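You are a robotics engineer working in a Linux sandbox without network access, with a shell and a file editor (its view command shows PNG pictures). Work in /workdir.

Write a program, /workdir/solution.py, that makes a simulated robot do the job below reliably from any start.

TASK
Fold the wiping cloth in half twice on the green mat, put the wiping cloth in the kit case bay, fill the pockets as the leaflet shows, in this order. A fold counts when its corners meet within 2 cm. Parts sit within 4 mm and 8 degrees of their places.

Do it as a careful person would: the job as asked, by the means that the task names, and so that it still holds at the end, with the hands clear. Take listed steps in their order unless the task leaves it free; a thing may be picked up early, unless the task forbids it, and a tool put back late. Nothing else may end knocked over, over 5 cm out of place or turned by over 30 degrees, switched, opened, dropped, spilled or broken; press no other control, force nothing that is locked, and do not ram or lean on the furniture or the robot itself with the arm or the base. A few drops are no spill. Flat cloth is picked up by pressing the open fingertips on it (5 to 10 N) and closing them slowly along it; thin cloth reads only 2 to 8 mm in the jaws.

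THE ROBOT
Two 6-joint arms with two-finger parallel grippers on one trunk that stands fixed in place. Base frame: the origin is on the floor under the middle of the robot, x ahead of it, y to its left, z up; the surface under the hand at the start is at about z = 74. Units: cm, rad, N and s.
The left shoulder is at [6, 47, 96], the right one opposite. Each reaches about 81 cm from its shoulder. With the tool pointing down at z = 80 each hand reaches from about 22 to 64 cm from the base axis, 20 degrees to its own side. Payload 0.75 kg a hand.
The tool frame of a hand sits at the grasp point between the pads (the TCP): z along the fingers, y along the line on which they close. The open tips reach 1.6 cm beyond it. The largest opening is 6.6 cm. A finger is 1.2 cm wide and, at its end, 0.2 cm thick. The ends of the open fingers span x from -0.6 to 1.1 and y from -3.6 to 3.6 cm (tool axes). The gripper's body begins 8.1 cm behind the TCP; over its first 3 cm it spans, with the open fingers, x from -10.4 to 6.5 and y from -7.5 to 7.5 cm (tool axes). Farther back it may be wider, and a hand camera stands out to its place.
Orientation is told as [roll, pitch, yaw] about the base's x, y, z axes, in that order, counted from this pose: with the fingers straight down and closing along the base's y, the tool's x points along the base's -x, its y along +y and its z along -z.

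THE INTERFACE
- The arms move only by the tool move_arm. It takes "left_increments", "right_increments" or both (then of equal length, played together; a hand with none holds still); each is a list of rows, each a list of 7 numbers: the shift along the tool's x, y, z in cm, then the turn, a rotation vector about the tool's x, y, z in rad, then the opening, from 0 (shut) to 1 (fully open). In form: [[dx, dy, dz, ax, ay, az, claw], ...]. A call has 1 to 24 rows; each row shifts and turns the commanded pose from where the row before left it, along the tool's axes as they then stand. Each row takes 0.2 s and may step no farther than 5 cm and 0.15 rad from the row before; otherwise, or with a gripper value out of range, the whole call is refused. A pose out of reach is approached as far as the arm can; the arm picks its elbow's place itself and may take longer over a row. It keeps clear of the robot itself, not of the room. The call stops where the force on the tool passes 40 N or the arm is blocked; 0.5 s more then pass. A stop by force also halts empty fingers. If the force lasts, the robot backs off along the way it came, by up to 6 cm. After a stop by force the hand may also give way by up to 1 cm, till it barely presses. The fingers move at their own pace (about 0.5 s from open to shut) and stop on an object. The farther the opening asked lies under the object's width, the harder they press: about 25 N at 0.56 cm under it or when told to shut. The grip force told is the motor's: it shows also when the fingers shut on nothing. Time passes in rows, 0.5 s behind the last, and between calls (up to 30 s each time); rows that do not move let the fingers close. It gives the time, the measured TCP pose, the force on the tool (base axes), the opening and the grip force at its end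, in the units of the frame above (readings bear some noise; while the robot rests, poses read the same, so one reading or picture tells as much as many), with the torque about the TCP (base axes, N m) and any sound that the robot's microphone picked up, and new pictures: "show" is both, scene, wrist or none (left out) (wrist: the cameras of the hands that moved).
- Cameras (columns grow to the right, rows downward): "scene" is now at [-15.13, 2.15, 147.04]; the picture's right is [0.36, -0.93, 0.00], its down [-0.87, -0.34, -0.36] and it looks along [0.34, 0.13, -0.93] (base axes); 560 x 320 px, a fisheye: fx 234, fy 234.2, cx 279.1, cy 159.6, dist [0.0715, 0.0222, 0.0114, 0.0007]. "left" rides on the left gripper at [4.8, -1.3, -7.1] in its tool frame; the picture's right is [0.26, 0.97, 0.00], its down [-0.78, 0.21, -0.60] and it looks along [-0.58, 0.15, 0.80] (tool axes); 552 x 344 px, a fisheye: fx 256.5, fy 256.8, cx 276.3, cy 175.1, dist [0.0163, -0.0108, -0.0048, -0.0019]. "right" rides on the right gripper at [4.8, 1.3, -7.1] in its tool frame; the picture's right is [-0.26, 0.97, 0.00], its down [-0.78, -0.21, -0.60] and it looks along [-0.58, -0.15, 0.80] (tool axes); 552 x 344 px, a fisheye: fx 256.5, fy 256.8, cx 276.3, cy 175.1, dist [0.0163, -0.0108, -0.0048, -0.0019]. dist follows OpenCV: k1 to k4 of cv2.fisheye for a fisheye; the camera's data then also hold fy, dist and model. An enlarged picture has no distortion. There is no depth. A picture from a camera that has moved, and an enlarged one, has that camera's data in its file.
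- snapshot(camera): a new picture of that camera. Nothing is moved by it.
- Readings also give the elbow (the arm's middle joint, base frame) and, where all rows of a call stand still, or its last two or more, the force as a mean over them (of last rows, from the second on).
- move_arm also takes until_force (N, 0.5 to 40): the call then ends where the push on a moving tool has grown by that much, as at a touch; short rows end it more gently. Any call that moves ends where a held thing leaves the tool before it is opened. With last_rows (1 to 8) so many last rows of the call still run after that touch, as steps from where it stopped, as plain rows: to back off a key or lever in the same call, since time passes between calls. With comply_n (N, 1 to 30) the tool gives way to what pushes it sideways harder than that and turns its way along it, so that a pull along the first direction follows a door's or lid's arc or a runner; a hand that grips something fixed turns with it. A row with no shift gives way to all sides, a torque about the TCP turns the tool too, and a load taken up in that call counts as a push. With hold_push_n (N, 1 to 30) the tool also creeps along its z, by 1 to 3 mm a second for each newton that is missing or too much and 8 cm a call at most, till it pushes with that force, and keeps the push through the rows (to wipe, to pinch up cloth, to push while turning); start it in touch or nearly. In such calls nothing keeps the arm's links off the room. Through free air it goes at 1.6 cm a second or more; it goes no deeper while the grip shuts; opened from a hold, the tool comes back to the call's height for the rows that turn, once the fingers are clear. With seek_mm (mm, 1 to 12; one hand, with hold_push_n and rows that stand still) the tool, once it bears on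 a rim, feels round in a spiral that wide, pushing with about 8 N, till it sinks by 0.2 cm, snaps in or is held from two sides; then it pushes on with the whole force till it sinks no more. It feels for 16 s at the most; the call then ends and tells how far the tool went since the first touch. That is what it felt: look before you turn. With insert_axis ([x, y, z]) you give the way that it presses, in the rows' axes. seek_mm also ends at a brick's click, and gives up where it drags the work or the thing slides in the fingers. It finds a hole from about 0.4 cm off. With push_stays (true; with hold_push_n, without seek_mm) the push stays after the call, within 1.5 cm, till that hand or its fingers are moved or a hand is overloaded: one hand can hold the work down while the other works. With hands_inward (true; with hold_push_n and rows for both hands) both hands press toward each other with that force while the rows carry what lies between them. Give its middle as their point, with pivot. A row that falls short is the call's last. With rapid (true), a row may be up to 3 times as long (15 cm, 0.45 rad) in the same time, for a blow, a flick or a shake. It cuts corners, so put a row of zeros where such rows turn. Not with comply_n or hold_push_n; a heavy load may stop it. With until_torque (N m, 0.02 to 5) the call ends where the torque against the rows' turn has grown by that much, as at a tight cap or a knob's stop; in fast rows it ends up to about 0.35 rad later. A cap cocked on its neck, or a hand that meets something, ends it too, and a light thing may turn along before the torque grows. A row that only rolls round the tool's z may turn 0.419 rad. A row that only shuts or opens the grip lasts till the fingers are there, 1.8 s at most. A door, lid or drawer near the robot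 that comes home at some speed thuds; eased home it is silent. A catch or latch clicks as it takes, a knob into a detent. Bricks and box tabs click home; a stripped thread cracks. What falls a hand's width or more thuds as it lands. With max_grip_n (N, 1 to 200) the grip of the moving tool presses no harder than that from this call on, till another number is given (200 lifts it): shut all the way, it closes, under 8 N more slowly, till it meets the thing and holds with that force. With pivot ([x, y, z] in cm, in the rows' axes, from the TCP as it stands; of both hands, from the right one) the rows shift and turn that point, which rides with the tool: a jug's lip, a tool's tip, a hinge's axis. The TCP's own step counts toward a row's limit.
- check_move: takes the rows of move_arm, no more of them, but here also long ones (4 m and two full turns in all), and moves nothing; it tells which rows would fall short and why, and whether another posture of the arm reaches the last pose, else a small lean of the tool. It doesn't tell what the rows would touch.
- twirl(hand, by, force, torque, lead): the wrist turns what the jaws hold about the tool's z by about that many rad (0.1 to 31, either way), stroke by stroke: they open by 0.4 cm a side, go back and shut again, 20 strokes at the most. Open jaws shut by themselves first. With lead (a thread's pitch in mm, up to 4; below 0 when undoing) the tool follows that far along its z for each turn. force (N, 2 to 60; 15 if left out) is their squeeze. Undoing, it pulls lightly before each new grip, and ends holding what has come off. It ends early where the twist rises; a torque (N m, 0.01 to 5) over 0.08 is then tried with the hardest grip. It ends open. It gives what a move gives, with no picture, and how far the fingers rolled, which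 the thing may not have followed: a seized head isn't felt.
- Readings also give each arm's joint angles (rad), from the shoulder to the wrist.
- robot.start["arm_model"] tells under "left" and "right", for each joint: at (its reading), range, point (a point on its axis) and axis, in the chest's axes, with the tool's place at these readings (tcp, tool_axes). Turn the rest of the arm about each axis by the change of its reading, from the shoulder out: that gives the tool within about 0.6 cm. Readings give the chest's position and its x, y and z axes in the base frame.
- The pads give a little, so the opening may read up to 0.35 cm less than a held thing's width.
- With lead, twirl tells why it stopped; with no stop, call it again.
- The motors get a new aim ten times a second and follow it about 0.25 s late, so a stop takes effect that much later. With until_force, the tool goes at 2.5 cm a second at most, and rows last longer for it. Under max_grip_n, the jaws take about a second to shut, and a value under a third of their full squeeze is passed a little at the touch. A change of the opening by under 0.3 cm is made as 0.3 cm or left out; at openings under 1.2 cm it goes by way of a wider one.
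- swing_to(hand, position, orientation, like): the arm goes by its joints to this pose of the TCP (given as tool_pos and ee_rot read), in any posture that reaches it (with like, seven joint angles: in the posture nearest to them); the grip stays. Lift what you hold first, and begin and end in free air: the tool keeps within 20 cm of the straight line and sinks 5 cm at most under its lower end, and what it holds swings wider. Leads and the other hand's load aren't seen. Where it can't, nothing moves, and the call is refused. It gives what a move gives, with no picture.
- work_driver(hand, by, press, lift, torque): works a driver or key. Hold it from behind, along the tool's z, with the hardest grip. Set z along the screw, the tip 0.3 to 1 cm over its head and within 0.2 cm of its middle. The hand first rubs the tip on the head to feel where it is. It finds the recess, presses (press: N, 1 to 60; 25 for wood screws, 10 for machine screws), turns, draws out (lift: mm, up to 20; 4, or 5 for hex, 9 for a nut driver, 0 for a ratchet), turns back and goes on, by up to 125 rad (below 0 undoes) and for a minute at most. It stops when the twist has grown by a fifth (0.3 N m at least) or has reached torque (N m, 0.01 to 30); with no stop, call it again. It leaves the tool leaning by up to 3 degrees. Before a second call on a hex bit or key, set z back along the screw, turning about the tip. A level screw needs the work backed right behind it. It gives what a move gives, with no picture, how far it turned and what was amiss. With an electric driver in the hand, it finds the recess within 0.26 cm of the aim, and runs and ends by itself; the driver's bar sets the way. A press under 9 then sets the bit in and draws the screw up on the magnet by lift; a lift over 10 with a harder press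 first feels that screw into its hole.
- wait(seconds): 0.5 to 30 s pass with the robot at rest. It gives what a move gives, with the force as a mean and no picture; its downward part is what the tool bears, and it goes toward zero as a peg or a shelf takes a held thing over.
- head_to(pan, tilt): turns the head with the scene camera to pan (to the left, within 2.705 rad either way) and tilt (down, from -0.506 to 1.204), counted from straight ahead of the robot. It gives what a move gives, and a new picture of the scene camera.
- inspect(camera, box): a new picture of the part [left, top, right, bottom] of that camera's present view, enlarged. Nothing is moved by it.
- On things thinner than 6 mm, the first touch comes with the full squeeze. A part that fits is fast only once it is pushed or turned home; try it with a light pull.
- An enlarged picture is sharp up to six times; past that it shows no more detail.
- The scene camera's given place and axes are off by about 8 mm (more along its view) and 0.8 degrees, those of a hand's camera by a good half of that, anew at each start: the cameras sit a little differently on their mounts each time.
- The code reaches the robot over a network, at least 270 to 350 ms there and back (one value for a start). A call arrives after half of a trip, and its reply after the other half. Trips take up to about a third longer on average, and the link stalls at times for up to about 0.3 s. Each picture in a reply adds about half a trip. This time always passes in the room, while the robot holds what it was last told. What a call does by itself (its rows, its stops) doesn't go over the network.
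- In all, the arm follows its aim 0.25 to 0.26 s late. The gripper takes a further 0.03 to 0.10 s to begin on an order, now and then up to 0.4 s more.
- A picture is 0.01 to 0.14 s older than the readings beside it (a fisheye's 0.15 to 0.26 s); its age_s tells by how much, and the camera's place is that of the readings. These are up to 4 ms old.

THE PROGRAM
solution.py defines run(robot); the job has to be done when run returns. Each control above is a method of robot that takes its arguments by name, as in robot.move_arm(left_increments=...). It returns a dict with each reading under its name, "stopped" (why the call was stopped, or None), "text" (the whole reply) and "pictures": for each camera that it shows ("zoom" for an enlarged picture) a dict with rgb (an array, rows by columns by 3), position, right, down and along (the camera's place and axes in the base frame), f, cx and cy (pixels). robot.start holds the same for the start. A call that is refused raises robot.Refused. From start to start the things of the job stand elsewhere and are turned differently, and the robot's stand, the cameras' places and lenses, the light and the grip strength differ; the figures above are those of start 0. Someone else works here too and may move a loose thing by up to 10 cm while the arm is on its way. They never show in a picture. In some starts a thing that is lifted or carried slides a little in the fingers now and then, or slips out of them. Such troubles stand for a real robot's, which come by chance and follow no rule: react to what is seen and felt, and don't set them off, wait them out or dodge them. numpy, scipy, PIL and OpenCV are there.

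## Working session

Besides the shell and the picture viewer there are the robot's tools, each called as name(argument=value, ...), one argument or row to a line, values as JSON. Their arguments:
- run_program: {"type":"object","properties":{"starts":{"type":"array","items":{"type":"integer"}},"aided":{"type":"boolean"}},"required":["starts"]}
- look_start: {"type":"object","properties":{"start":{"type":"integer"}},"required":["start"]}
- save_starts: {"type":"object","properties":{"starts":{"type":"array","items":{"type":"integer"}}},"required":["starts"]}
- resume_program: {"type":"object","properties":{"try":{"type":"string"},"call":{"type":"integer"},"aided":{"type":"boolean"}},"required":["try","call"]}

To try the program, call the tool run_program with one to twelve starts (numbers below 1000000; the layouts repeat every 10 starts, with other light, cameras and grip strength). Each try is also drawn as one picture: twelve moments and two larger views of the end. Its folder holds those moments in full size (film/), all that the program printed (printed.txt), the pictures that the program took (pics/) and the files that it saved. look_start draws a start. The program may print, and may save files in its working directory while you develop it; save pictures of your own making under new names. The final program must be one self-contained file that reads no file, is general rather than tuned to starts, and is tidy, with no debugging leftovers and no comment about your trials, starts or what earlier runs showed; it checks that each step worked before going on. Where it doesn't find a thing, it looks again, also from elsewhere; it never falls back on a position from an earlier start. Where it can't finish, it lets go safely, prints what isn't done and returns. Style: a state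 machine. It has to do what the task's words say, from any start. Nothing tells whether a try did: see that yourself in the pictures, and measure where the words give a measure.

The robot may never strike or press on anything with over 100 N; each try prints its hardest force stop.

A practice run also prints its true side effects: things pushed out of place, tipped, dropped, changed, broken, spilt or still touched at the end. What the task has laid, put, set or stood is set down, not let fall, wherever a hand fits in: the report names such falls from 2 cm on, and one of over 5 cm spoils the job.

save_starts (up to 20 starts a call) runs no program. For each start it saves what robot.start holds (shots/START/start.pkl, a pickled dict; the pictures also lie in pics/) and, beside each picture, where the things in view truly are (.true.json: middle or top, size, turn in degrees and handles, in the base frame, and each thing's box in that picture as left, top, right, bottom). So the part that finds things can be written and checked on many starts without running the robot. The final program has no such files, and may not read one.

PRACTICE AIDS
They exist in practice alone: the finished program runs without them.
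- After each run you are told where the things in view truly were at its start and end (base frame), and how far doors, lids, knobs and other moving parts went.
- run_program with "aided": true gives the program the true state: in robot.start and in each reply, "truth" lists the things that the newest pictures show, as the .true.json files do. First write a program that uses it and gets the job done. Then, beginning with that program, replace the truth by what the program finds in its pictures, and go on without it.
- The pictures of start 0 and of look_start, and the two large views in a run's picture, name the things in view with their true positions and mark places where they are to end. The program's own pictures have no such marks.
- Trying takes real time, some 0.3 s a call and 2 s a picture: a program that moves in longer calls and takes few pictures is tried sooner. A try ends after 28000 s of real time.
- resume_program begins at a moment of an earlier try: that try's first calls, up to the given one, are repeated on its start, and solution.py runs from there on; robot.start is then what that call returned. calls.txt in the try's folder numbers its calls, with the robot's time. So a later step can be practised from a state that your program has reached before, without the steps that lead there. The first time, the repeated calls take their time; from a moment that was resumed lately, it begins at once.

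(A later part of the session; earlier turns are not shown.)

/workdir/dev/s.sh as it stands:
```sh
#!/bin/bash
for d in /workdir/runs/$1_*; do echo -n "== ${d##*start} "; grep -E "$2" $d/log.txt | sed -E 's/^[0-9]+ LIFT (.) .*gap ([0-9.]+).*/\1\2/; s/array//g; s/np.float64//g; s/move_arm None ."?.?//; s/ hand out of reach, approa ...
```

View /workdir/view/a.png

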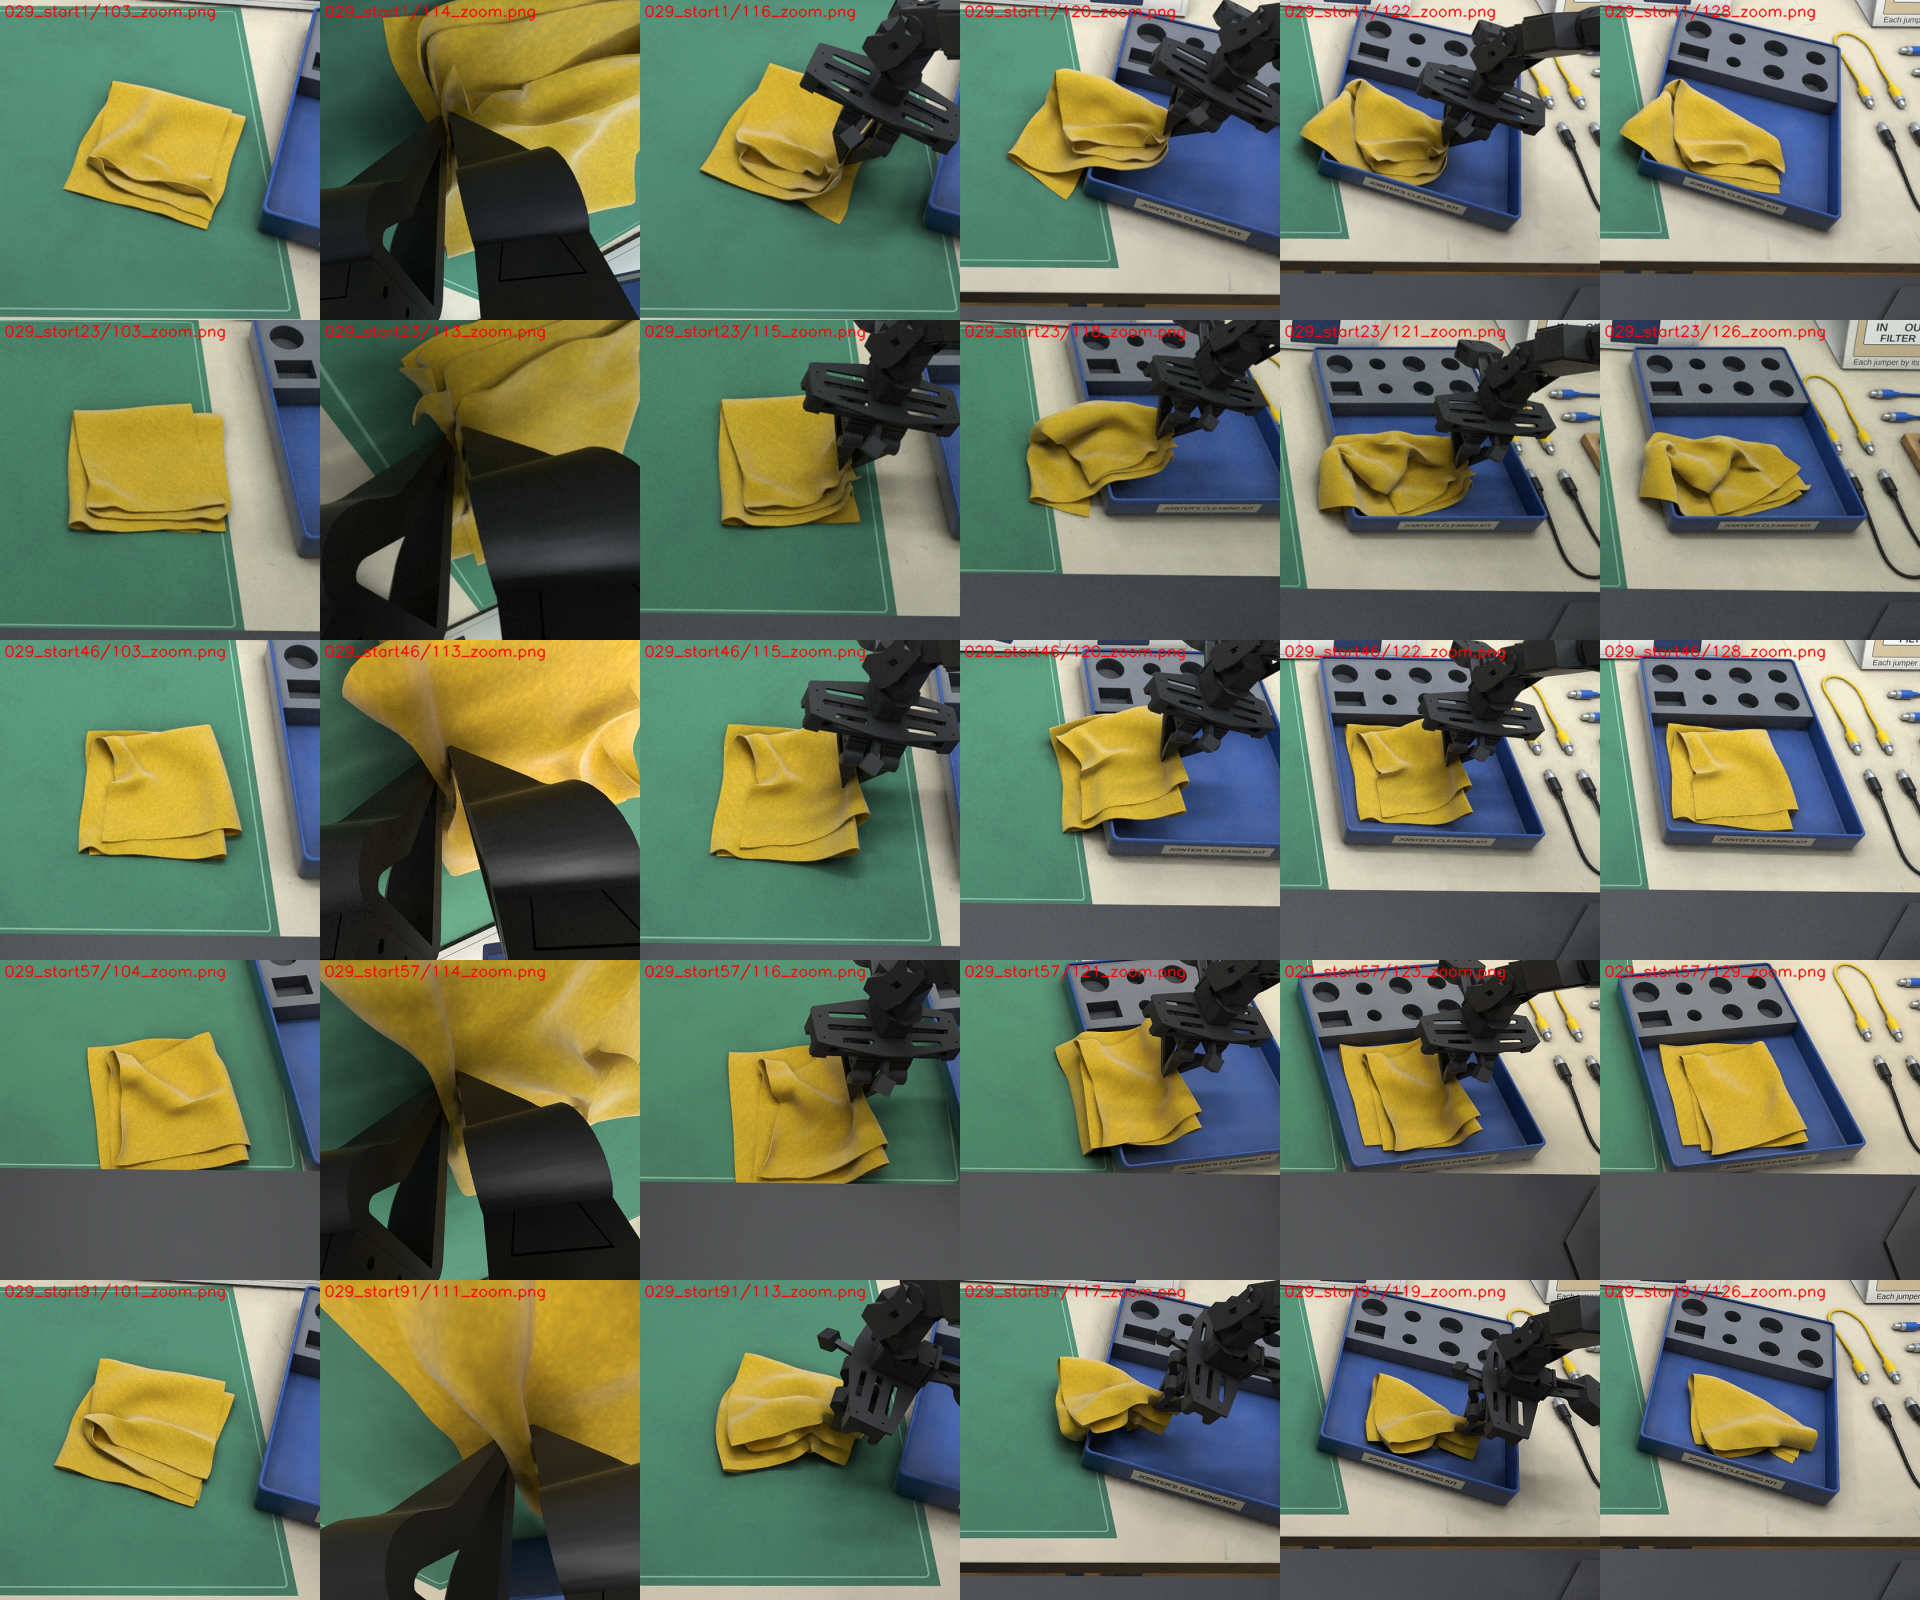

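```bash
cd /workdir; for r in 024 028; do dev/s.sh $r 'MISS2|VAR' 130 | cut -c1-260; done; d=$(ls -d runs/024_* | head -1); sed -n '/^def fold_over/,/^def twist/p' $d/solution.py | cut -c1-220; tail -8 $d/solution.py | cut -c1-260; for r in 025 026 027; do tail -12 runs/${r}_*/solution.py | cut -c1-250; grep -E 'MISS|##' runs/${r}_*/log.txt | tail -3| cut -c1-200; done
```

```text
== 401 VAR {'inset3': 8}|MISS2 [[5.7, 1.0, 0.9], [0.6, 0.1, 0.1], [-0.6, -0.1, 0.1], [4.8, 0.8, 2.6]] pairs [1.9 1.1 5.2 6. ] diag [6.3 5. ] xy 6.3|
== 412 VAR {'side': 0.28, 'inset': 5, 'inset3': 8}|
== 425 VAR {'inset': 7, 'single': 1, 'side': 0, 'facing': 1, 'inset3': 8}|MISS2 [[-1.1, 0.8, 1.4], [0.6, -0.0, 0.1], [-0.6, 0.1, 0.1], [-1.9, 0.5, 0.8]] pairs [1.1 1.1 2.2 1.6] diag [1.6 2.6] xy 2.5|
== 436 VAR {'op2': 6.3, 'inset3': 8}|MISS2 [[5.4, 1.1, 0.9], [0.4, 0.1, 0.1], [-0.4, -0.1, 0.4], [3.9, 0.5, 0.8]] pairs [1.6 1. 5.2 4.5] diag [6. 3.6] xy 6.0|
== 449 VAR {'side': 0.28, 'inset': 5, 'op2': 6.3, 'inset3': 8}|
== 451 VAR {'last': 0.4, 'last3': 0.6, 'inset3': 8}|MISS2 [[6.2, 2.2, 1.2], [0.3, 0.2, 0.1], [-0.4, -0.2, 0.5], [-1.2, 1.2, 0.6]] pairs [7.5 0.9 6.4 1.6] diag [7.1 1.9] xy 7.5|
== 503 VAR {'inset3': 4}|MISS2 [[5.7, 1.7, 0.8], [0.4, 0.1, 0.1], [-0.4, -0.1, 0.1], [-1.8, 0.0, 0.3]] pairs [7.7 0.8 5.6 1.4] diag [6.4 2.2] xy 7.7|
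== 514 VAR {'side': 0.28, 'inset': 5, 'inset3': 4}|
== 527 VAR {'inset': 7, 'single': 1, 'side': 0, 'facing': 1, 'inset3': 4}|MISS2 [[1.7, 0.8, 2.1], [0.4, 0.2, 0.1], [-0.3, -0.2, 0.2], [-0.4, 0.5, 2.4]] pairs [2.1 0.9 2.5 2.3] diag [3. 2.5] xy 2.3|
== 538 VAR {'op2': 6.3, 'inset3': 4}|MISS2 [[2.8, 2.1, 2.1], [0.4, 0.0, 0.1], [-0.4, -0.1, 0.4], [-3.1, 3.7, 0.1]] pairs [6.4 1. 3.8 4.6] diag [4.3 5.1] xy 6.1|
== 540 VAR {'side': 0.28, 'inset': 5, 'op2': 6.3, 'inset3': 4}|MISS2 [[1.9, 0.3, 1.9], [1.0, 0.1, 0.1], [-1.0, -0.0, 0.0], [0.7, 0.2, 1.0]] pairs [1.5 2. 2. 2. ] diag [3.5 1. ] xy 2.9|
== 552 VAR {'last': 0.4, 'last3': 0.6, 'inset3': 4}|MISS2 [[8.0, 2.2, 0.9], [0.3, 0.1, 0.1], [-0.3, -0.1, 0.2], [-0.4, 0.1, 0.7]] pairs [8.7 0.6 8. 0.5] diag [8.6 0.9] xy 8.7|
== 1 VAR {'facing': 1, 'side': 0.55, 'lead': 0.1}|MISS2 [[1.9, 0.8, 2.1], [0.3, 0.1, 0.1], [-0.4, -0.0, 0.2], [-1.0, 1.1, 0.5]] pairs [3.3 0.7 2.7 1.3] diag [3.1 1.7] xy 2.9|
== 105 VAR {'facing': 1, 'side': 0.55, 'lead': 0.1, 'op2': 4.2, 'hem': 3.2}|MISS2 [[-1.4, 1.2, 1.4], [0.2, 0.1, 0.1], [-0.2, -0.1, 0.2], [-1.8, 0.1, 0.4]] pairs [1.5 0.5 2.3 1.6] diag [2.1 2. ] xy 2.0|
== 113 VAR {'facing': 1, 'side': 0.55, 'lead': 0.1, 'op2': 4.2, 'hem': 3.2, 'inset1': 5}|
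== 12 VAR {'facing': 1, 'side': 0.55, 'lead': 0.1, 'inset1': 5}|
== 25 VAR {'facing': 1, 'side': 0.55, 'lead': 0.1, 'spine': 4}|MISS2 [[2.2, -0.4, 2.3], [0.4, 0.2, 0.1], [-0.4, -0.2, 0.2], [0.9, -0.7, 2.2]] pairs [1.3 0.9 2.9 2.4] diag [3.3 2.3] xy 2.6|
== 33 VAR {'facing': 1, 'side': 0.55, 'lead': -0.15}|MISS2 [[0.7, 1.0, 2.3], [0.7, -0.2, 0.1], [-0.7, 0.1, 0.2], [-0.6, 1.5, 0.4]] pairs [2.4 1.4 2.5 1.4] diag [2.7 2.2] xy 2.1|
== 48 VAR {'facing': 1, 'side': 0.55, 'lead': 0.1, 'spine': 0.6}|
== 59 VAR {'facing': 1, 'side': 0.55, 'lead': 0.1, 'inset1': 5, 'spine': 4}|
== 66 VAR {'facing': -1, 'side': 0.2, 'lead': 0.1}|MISS2 [[0.2, 1.1, 2.2], [0.6, 0.0, 0.1], [-0.5, -0.1, 0.1], [-2.2, 0.9, 0.7]] pairs [2.9 1.1 2.4 2.1] diag [2.5 3. ] xy 2.9|
== 77 VAR {'facing': -1, 'side': 0.2, 'lead': 0.1, 'inset1': 5}|
== 81 VAR {'facing': -1, 'side': 0.3, 'lead': 0.1, 'spine': 4}|MISS2 [[1.2, 0.8, 1.6], [0.2, 0.0, 0.1], [-0.2, -0.1, 0.2], [-1.4, 0.1, 0.7]] pairs [2.9 0.5 1.9 1.3] diag [2.2 1.8] xy 2.8|
== 92 VAR {'facing': -1, 'side': 0.2, 'lead': 0.1, 'inset1': 5, 'spine': 0.6}|
def fold_over(rig, cloth, nearest):
    """Takes the far end of the strip, whose open side is on the right, and lays it on the near end."""
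    ahead = cloth.axis(AHEAD)
    left = left_of(ahead)
    far, near, spine = cloth.corner(ahead - left), cloth.corner(-ahead - left), cloth.corner(ahead + left)
    insets = {rig.right: OPT['inset'], rig.left: (spine - far) @ left - OPT['spine']}
    if OPT['single']: del insets[rig.left]
    edges = {arm: cloth.edge(far + left * inset, ahead) for arm, inset in insets.items()}
    turns = {arm: across(arm, [at(edge - ahead * 0.5, TABLE)], ahead, OPT['side'], OPT['facing']) for arm, edge in edges.items()}
    rig.move({arm: [arm.upright([36, 30 * arm.side, 98], 0.3 * arm.side * -OPT['facing'])] for arm in edges})
    rig.move({arm: [arm.reaching(at(edge - ahead * 6 + left * arm.side * 4, 88), turns[arm])] for arm, edge in edges.items()}, opening=OPT['op2'])
    pinch(rig, {arm: edge_pinch_plan(edge, -ahead, turns[arm], OPT['op2'], 0.35, 0.15, last=OPT['last']) for arm, edge in edges.items()}, 7)
    holds = {arm: at(arm.tip + left * arm.side * 0.2, 0) for arm in edges}
    note('depth', [round((edges[a] - holds[a]) @ ahead, 1) for a in edges])
    rig.move({arm: [raised(arm.pose, 5)] for arm in edges}, step=1.5, still=1)
    state(rig, 'LIFT', edges)
    if min(arm.gap for arm in edges) < 0.1:
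        return False
    pull = ahead * np.clip(nearest - near[0], 0, 5.5)
    far, near, holds = far + pull, near + pull, {arm: hold + pull for arm, hold in holds.items()}
    normal = unit(far - near)
    ends = {arm: hold - 2 * normal * ((hold - (far + near) / 2) @ normal) + ahead * OPT['short'] + left * OPT['dy'] for arm, hold in holds.items()}

    swings = {arm: turn_of(across(arm, [at(ends[arm], TABLE)], ahead, OPT['side'], OPT['facing']) @ turns[arm].T) for arm in holds}

    def go(*stations, shift=STILL, **options):
        rig.move({arm: [arm.reaching(at(hold + (ends[arm] + shift - hold) * part, TABLE + height), tilt(ahead, lean) @ turn(swings[arm] * part) @ turns[arm])
                        for part, height, lean in stations] for arm, hold in holds.items()}, **options)

    lead = OPT['lead']
    go((0, 3, 0), step=1.2, still=1)
    go((0.15, 6, 0), (0.45, 7.3, lead / 2), (0.7, 6.6, lead * 0.7), step=1.5, still=1)
    shift = Cloth(rig, near + ahead * 6 + left * 6, 28).corner(-ahead - left) - near
    note('shift', shift)
    go((0.88, 5.2, lead), (0.98, 3.7, lead), shift=shift, step=1.5, still=1)
    go((1, 2.6, lead), shift=shift, step=0.7, still=1)
    go((1, 1.8, lead), shift=shift, step=0.5, still=1)
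    let_go(rig, {arm: tilt(ahead, lead) @ ahead for arm in holds}, (1.5, 2.8, 3.4, 3.4))
    go((1, 4.9, lead), shift=shift - ahead * 1.7, step=1)
    go((1, 11.5, lead * 0.7), shift=shift - ahead * 2.2, step=1.5)
    withdraw(rig, holds)
    return True


def twist(rig, centre, goal, angle):
    twist(rig,c.centre,goal,wrap(heading(to)-heading(c.axis(-AHEAD))))
    c=Cloth(rig,goal,32,.4); C=tell(rig,'twisted'); note('MISST',rel(C,heading(-to)),spread(C),wrap(heading(to)-heading(c.axis(to))).round(2))
    draw_into_bay(rig,c,B,to,half); C=look(rig,'bay',B,36); note('MISS3',rel(C,heading(-to)),spread(C),TRUTH['wiping cloth']['lies_open'])
def main(robot):
    rig=Rig(robot); mat=survey(rig); v=NO//10%10; Y=[7,2,2,3,3,2,3,4.5,2,2][NO%10]
    var=[dict(),dict(side=.28,inset=5),dict(inset=7,single=1,side=0,facing=1),dict(op2=6.3),dict(side=.28,inset=5,op2=6.3),dict(last=.4,last3=.6)][v%6]
    var['inset3']=[8,4][NO//100%2]; OPT.update(var); note('VAR',var)
    c=first(rig,mat,Y); c=c and second(rig,c,mat); c and third(rig,c)
    rig,mat=resume(robot,'024_start%d'%NO); v=(RUNNO-25)%3; note('VAR',v); H=rig.arms
    T={a:a.tip for a in H}; R={a:a.pose.R for a in H}; c=T[rig.right]+[4,6,0]
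    def go(*st,**o): rig.move({a:[tipped(at(T[a]-AHEAD*(f+.4),TABLE+h),tilt(AHEAD,l-.27)@R[a]) for f,h,l in st] for a in H},**o)
    def see(tag):
        rig.zoom(rectangle(at(c,75),0,28,28)); C=np.array(TRUTH['wiping cloth']['own_corners']); note('##',len(rig.robot.log),tag,(C-at(T[rig.right],74)).round(1).tolist(),'tip',rig.right.tip-at(T[rig.right],74),rig.right.gap); return C
    lead=[.05,0,-.2][v]
    go((0,2.6,lead),step=.7,still=1); go((0,1.8,lead),step=.5,still=1); see('land')
    let_go(rig,{a:AHEAD for a in H},[(1.5,1.5),(1.5,2.8,4,4.5,4.5),(1.5,2.1,2.1)][v]); see('open')
    if v==1:
        go((-2.2,1.3,0),step=.5,still=1); go((3.5,1.3,0),step=.7,still=1); see('swept'); go((4,9,0),step=1)
    else: go((1.2,5,lead),(1.8,10,lead),step=1)
    withdraw(rig,H); C=see('fold2'); note('MISS2',rel(C),spread(C))
## 6 open [[1.8, -1.8, 2.1], [-2.1, -3.7, 0.1], [-2.9, -3.9, 0.2], [1.1, -1.7, 5.1]] tip [ 0.27 -0.02  1.7 ] 1.47
## 10 fold2 [[-1.2, 13.2, 0.6], [1.7, -0.3, 0.1], [1.2, -1.0, 0.2], [0.6, 12.7, 1.4]] tip [  3.75 -24.24  23.17] 1.47
MISS2 [[-2.6, 13.8, 0.6], [0.2, 0.4, 0.1], [-0.2, -0.3, 0.2], [-0.8, 13.4, 1.4]] pairs [ 2.   0.9 13.8 13.8] diag [14.4 13.1] xy 14.4
    rig,mat=resume(robot,'024_start%d'%NO); v=(RUNNO-25)%3; note('VAR',v); H=rig.arms
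    T={a:a.tip for a in H}; R={a:a.pose.R for a in H}; c=T[rig.right]+[4,6,0]
    def go(*st,**o): rig.move({a:[tipped(at(T[a]-AHEAD*(f+.4),TABLE+h),tilt(AHEAD,l-.27)@R[a]) for f,h,l in st] for a in H},**o)
    def see(tag):
        rig.zoom(rectangle(at(c,75),0,28,28)); C=np.array(TRUTH['wiping cloth']['own_corners']); note('##',len(rig.robot.log),tag,(C-at(T[rig.right],74)).round(1).tolist(),'tip',rig.right.tip-at(T[rig.right],74),rig.right.gap); return C
    lead=[.05,0,-.2][v]
    go((0,2.6,lead),step=.7,still=1); go((0,1.8,lead),step=.5,still=1); see('land')
    let_go(rig,{a:AHEAD for a in H},[(1.5,1.5),(1.5,2.8,4,4.5,4.5),(1.5,2.1,2.1)][v]); see('open')
    if v==1:
        go((-2.2,1.3,0),step=.5,still=1); go((3.5,1.3,0),step=.7,still=1); see('swept'); go((4,9,0),step=1)
    else: go((1.2,5,lead),(1.8,10,lead),step=1)
    withdraw(rig,H); C=see('fold2'); note('MISS2',rel(C),spread(C))
## 9 swept [[-1.5, -2.3, 1.0], [-7.2, -3.5, 0.1], [-8.0, -3.7, 0.2], [-1.4, -1.8, 3.0]] tip [-3.36 -0.1   0.84] 4.44
## 13 fold2 [[-1.8, -2.2, 1.0], [-7.8, -3.7, 0.1], [-8.6, -3.8, 0.2], [-1.4, -1.9, 2.7]] tip [  3.61 -24.19  23.18] 4.47
MISS2 [[6.4, 1.5, 1.0], [0.4, 0.0, 0.1], [-0.4, -0.1, 0.2], [6.8, 1.8, 2.7]] pairs [1.8 0.8 6.2 7.9] diag [7.  7.1] xy 7.4
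    rig,mat=resume(robot,'024_start%d'%NO); v=(RUNNO-25)%3; note('VAR',v); H=rig.arms
    T={a:a.tip for a in H}; R={a:a.pose.R for a in H}; c=T[rig.right]+[4,6,0]
    def go(*st,**o): rig.move({a:[tipped(at(T[a]-AHEAD*(f+.4),TABLE+h),tilt(AHEAD,l-.27)@R[a]) for f,h,l in st] for a in H},**o)
    def see(tag):
        rig.zoom(rectangle(at(c,75),0,28,28)); C=np.array(TRUTH['wiping cloth']['own_corners']); note('##',len(rig.robot.log),tag,(C-at(T[rig.right],74)).round(1).tolist(),'tip',rig.right.tip-at(T[rig.right],74),rig.right.gap); return C
    lead=[.05,0,-.2][v]
    go((0,2.6,lead),step=.7,still=1); go((0,1.8,lead),step=.5,still=1); see('land')
    let_go(rig,{a:AHEAD for a in H},[(1.5,1.5),(1.5,2.8,4,4.5,4.5),(1.5,2.1,2.1)][v]); see('open')
    if v==1:
        go((-2.2,1.3,0),step=.5,still=1); go((3.5,1.3,0),step=.7,still=1); see('swept'); go((4,9,0),step=1)
    else: go((1.2,5,lead),(1.8,10,lead),step=1)
    withdraw(rig,H); C=see('fold2'); note('MISS2',rel(C),spread(C))
## 6 open [[2.8, -1.9, 1.1], [-3.1, -3.6, 0.1], [-3.9, -3.7, 0.2], [3.0, -1.9, 3.6]] tip [ 0.59 -0.04  1.7 ] 2.07
## 10 fold2 [[2.3, -1.8, 1.1], [-3.2, -3.6, 0.1], [-4.0, -3.8, 0.2], [0.8, -2.2, 2.7]] tip [  3.8  -24.31  23.35] 2.07
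MISS2 [[5.9, 1.9, 1.1], [0.4, 0.1, 0.1], [-0.4, -0.1, 0.2], [4.4, 1.5, 2.7]] pairs [2.2 0.8 5.9 5.6] diag [6.7 5. ] xy 6.6
```

```bash
cd /workdir; cat > dev/st.py <<'E'
"st.py RUNGLOB tags...: corners relative to the mean of corners 1 and 2, per stage"
import sys,glob,re,numpy as np
np.set_printoptions(precision=1,suppress=True,linewidth=250)
for g in sys.argv[1].split(','):
  for d in sorted(glob.glob('/workdir/runs/'+g)):
    print('==',d.split('/')[-1])
    for m in re.finditer(r'## (\d+) (\w+) (\[\[.*?\]\])',open(d+'/log.txt').read()):
        if m[2] in sys.argv[2:]:
            C=np.array(eval(m[3])); o=np.r_[C[1:3,:2].mean(0),74]; print('  %-8s'%m[2],o[:2],(C-o).round(1).tolist())
E
python3 dev/st.py 029_start46,029_start57,029_start35 twisted lift3 half3 in3 bay; python3 dev/st.py 029_start57,029_start80,029_start23,029_start103,029_start46,029_start79 turned lift2 top2 up2 laid2 fold2; grep -h -E "^tip|^shift" runs/029_start{57,80,23,103,46,79}/log.txt
```

```text
== 029_start46
  twisted  [30.9  1.4] [[0.6, -0.8, 1.3], [0.4, -0.5, 0.1], [-0.4, 0.6, 0.1], [-0.2, 1.8, 0.4]]
  lift3    [31.1  3.6] [[0.2, -1.7, 1.0], [0.4, -0.6, 0.1], [-0.3, 0.6, 0.1], [-0.2, 1.3, 0.3]]
  half3    [ 31.6 -15.2] [[-0.4, -1.4, 2.7], [0.5, -0.2, 0.1], [-0.5, 0.2, 0.1], [-0.6, 0.7, 0.3]]
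  in3      [ 32.1 -22.9] [[-0.5, -2.7, 1.2], [0.6, -0.1, 0.5], [-0.6, 0.1, 0.5], [-0.8, 0.3, 0.8]]
  bay      [ 32.3 -22. ] [[-1.0, -2.6, 1.2], [0.6, -0.2, 0.5], [-0.6, 0.1, 0.5], [-0.8, 0.3, 0.8]]
== 029_start57
  twisted  [21.3  4.2] [[0.4, -1.0, 1.6], [0.1, -0.4, 0.1], [-0.1, 0.4, 0.2], [-0.7, -0.7, 0.5]]
  lift3    [21.1  5.7] [[0.9, -1.5, 1.6], [0.1, -0.4, 0.1], [-0.0, 0.4, 0.2], [-0.2, -1.2, 0.6]]
  half3    [ 24.1 -13.6] [[-1.4, -1.3, 5.3], [0.0, -0.1, 0.1], [0.0, 0.1, 0.2], [-0.9, -0.2, 3.9]]
  in3      [ 25.3 -20.2] [[-1.3, -3.4, 1.9], [0.0, -0.1, 0.5], [0.0, 0.1, 0.7], [-0.7, -2.2, 0.8]]
  bay      [ 25.4 -20.1] [[-1.9, -3.1, 1.8], [0.0, -0.1, 0.5], [0.0, 0.1, 0.7], [-0.9, -2.2, 0.8]]
== 029_start35
  twisted  [32.9  0.1] [[1.6, -1.9, 1.0], [0.1, -0.4, 0.1], [-0.1, 0.4, 0.2], [2.2, -0.4, 1.6]]
  lift3    [32.7  2.5] [[0.8, -4.2, 0.8], [0.1, -0.4, 0.1], [-0.1, 0.3, 0.2], [2.1, -1.6, 1.6]]
  half3    [ 37.  -15.9] [[-0.1, -3.5, 4.5], [0.1, -0.2, 0.1], [-0.1, 0.2, 0.1], [1.5, -1.2, 2.5]]
  in3      [ 37.8 -21.5] [[0.0, -4.0, 1.2], [0.0, 0.0, 2.7], [-0.0, 0.0, 3.1], [1.6, -1.7, 2.5]]
  bay      [ 37.8 -21.6] [[-0.2, -3.3, 1.1], [0.0, 0.1, 2.7], [-0.0, -0.1, 3.1], [1.6, -1.3, 2.4]]
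== 029_start57
  turned   [23.8 -8.2] [[30.6, 0.8, 0.1], [0.4, 0.1, 0.1], [-0.4, -0.1, 0.2], [29.8, 0.5, 0.3]]
  lift2    [22.4 -6.5] [[28.8, -0.4, 2.9], [0.3, 0.0, 0.1], [-0.4, -0.0, 0.2], [28.6, -1.0, 3.5]]
  top2     [27.8 -7. ] [[23.8, 0.0, 12.3], [0.4, 0.0, 0.1], [-0.4, -0.0, 0.2], [23.5, -0.6, 12.8]]
  up2      [27.8 -7. ] [[16.5, 0.2, 9.9], [0.4, 0.0, 0.1], [-0.4, -0.0, 0.2], [16.2, -0.5, 10.4]]
  laid2    [28.1 -6.7] [[2.9, -0.1, 2.1], [0.4, 0.1, 0.1], [-0.4, -0.1, 0.5], [2.7, -0.8, 2.6]]
  fold2    [28. -7.] [[1.2, 0.3, 1.3], [0.4, 0.0, 0.1], [-0.3, -0.0, 0.2], [0.7, -0.8, 0.5]]
== 029_start80
  turned   [25.9 -7.7] [[28.4, 0.7, 0.1], [0.3, 0.3, 0.1], [-0.4, -0.3, 0.3], [27.4, 0.3, 0.2]]
  lift2    [23.4 -7.2] [[30.2, 1.2, 0.1], [0.4, 0.2, 0.1], [-0.4, -0.2, 0.3], [27.2, 1.1, 1.9]]
  top2     [27.4 -7.3] [[28.3, 10.1, 0.1], [0.4, 0.1, 0.1], [-0.4, -0.2, 0.2], [24.1, 1.2, 11.2]]
  up2      [27.4 -7.3] [[24.6, 12.0, 0.1], [0.4, 0.1, 0.1], [-0.4, -0.2, 0.2], [16.8, 1.1, 8.8]]
  laid2    [27.3 -7.3] [[4.4, 0.6, 3.6], [0.5, 0.1, 0.1], [-0.5, -0.2, 0.2], [3.2, 0.5, 0.8]]
  fold2    [27.2 -7.2] [[2.6, -0.3, 0.7], [0.4, 0.2, 0.1], [-0.4, -0.1, 0.2], [2.2, 0.4, 1.3]]
== 029_start23
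  turned   [22.8 -6. ] [[31.8, -1.9, 0.1], [0.9, -0.1, 0.1], [-0.9, 0.1, 0.1], [31.0, -2.4, 0.2]]
  lift2    [23.4 -6.7] [[30.4, -0.7, 0.1], [-0.1, 1.2, 0.1], [0.1, -1.2, 0.1], [27.4, -1.5, 1.9]]
  top2     [28.5 -7.1] [[29.5, 6.9, 4.4], [-0.1, 1.2, 0.1], [0.1, -1.2, 0.1], [23.6, -0.3, 10.8]]
  up2      [28.5 -7.1] [[21.9, 10.9, 1.3], [-0.1, 1.2, 0.1], [0.1, -1.2, 0.1], [16.5, -0.2, 8.8]]
  laid2    [28.5 -7.3] [[4.2, -1.2, 1.9], [-0.2, 1.3, 0.1], [0.2, -1.3, 0.6], [3.4, -1.3, 0.6]]
  fold2    [28.2 -6.2] [[2.9, -1.6, 1.3], [-0.1, 1.3, 0.1], [0.1, -1.3, 0.3], [1.8, -1.5, 1.7]]
== 029_start103
  turned   [23.1 -6.8] [[31.1, -0.6, 0.1], [0.8, 0.4, 0.1], [-0.8, -0.4, 0.1], [29.6, -0.8, 0.2]]
  lift2    [22.2 -5.2] [[28.0, -1.3, 3.0], [0.6, 0.2, 0.1], [-0.6, -0.2, 0.1], [27.8, -2.2, 3.6]]
  top2     [29.6 -7.4] [[22.6, 1.7, 11.6], [0.6, 0.3, 0.1], [-0.6, -0.3, 0.1], [22.3, 0.8, 12.2]]
  up2      [29.6 -7.4] [[15.3, 1.5, 9.6], [0.6, 0.3, 0.1], [-0.6, -0.3, 0.1], [15.2, 0.6, 10.1]]
  laid2    [29.2 -6.9] [[3.5, 0.1, 2.3], [0.6, 0.3, 0.1], [-0.6, -0.3, 0.6], [3.2, -0.8, 2.8]]
  fold2    [29.2 -7. ] [[1.0, -0.2, 0.7], [0.6, 0.2, 0.1], [-0.6, -0.2, 0.1], [0.3, -0.5, 0.4]]
== 029_start46
  turned   [24.4 -8. ] [[30.2, 0.4, 0.1], [1.1, 0.1, 0.1], [-1.2, -0.1, 0.9], [29.8, 0.1, 0.1]]
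  lift2    [22.9 -7.8] [[27.2, 0.7, 1.7], [0.8, 0.3, 0.1], [-0.8, -0.3, 0.1], [27.2, 0.8, 2.8]]
  top2     [28.6 -6.8] [[22.6, -0.4, 11.3], [0.6, 0.4, 0.1], [-0.5, -0.4, 0.1], [22.6, -0.2, 12.3]]
  up2      [28.6 -6.8] [[15.5, -0.4, 9.1], [0.6, 0.4, 0.1], [-0.5, -0.4, 0.1], [15.2, -0.2, 10.1]]
  laid2    [28.2 -6.3] [[3.8, -0.8, 1.3], [0.6, 0.3, 0.1], [-0.6, -0.4, 0.1], [3.6, -0.6, 2.4]]
  fold2    [28.2 -6.5] [[1.0, 0.6, 1.4], [0.6, 0.4, 0.1], [-0.6, -0.4, 0.1], [-1.5, -0.3, 0.4]]
== 029_start79
  turned   [23.2 -8.6] [[30.2, 1.4, 0.1], [0.1, 0.1, 0.1], [-0.1, -0.1, 0.2], [29.4, 1.2, 0.3]]
  lift2    [21.9 -8.2] [[27.8, 2.3, 3.4], [0.2, 0.1, -0.1], [-0.2, -0.1, -0.1], [27.8, 1.9, 4.3]]
  top2     [27.6 -8.2] [[23.0, 1.7, 11.7], [0.2, 0.1, 0.1], [-0.2, -0.1, 0.2], [23.0, 1.4, 12.6]]
  up2      [27.6 -8.2] [[16.0, 1.7, 9.9], [0.2, 0.1, 0.1], [-0.2, -0.1, 0.2], [15.8, 1.3, 10.8]]
  laid2    [27.6 -8.2] [[4.1, 1.2, 2.3], [0.2, 0.1, 0.1], [-0.2, -0.1, 0.2], [3.8, 0.9, 3.2]]
  fold2    [27.1 -7.8] [[1.8, 1.5, 1.4], [0.2, 0.0, 0.1], [-0.2, -0.0, 0.2], [-1.2, 0.5, 0.5]]
shift [-4.8   0.05  0.  ] yaw 0.03
tip [ 3.72  2.18 75.82]
shift [-5.25 -0.25  0.  ] yaw 0.04
tip [ 3.51  2.27 75.55]
shift [-4.65 -0.55  0.  ] yaw 0.0
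tip [ 3.73  1.69 75.6 ]
shift [-4.05 -0.4   0.  ] yaw 0.0
tip [ 4.12  1.99 76.02]
shift [-4.2   0.65  0.  ] yaw -0.01
tip [ 4.26  2.28 75.81]
shift [-3.9  -0.55  0.  ] yaw 0.06
tip [ 4.1   2.4  76.07]
```

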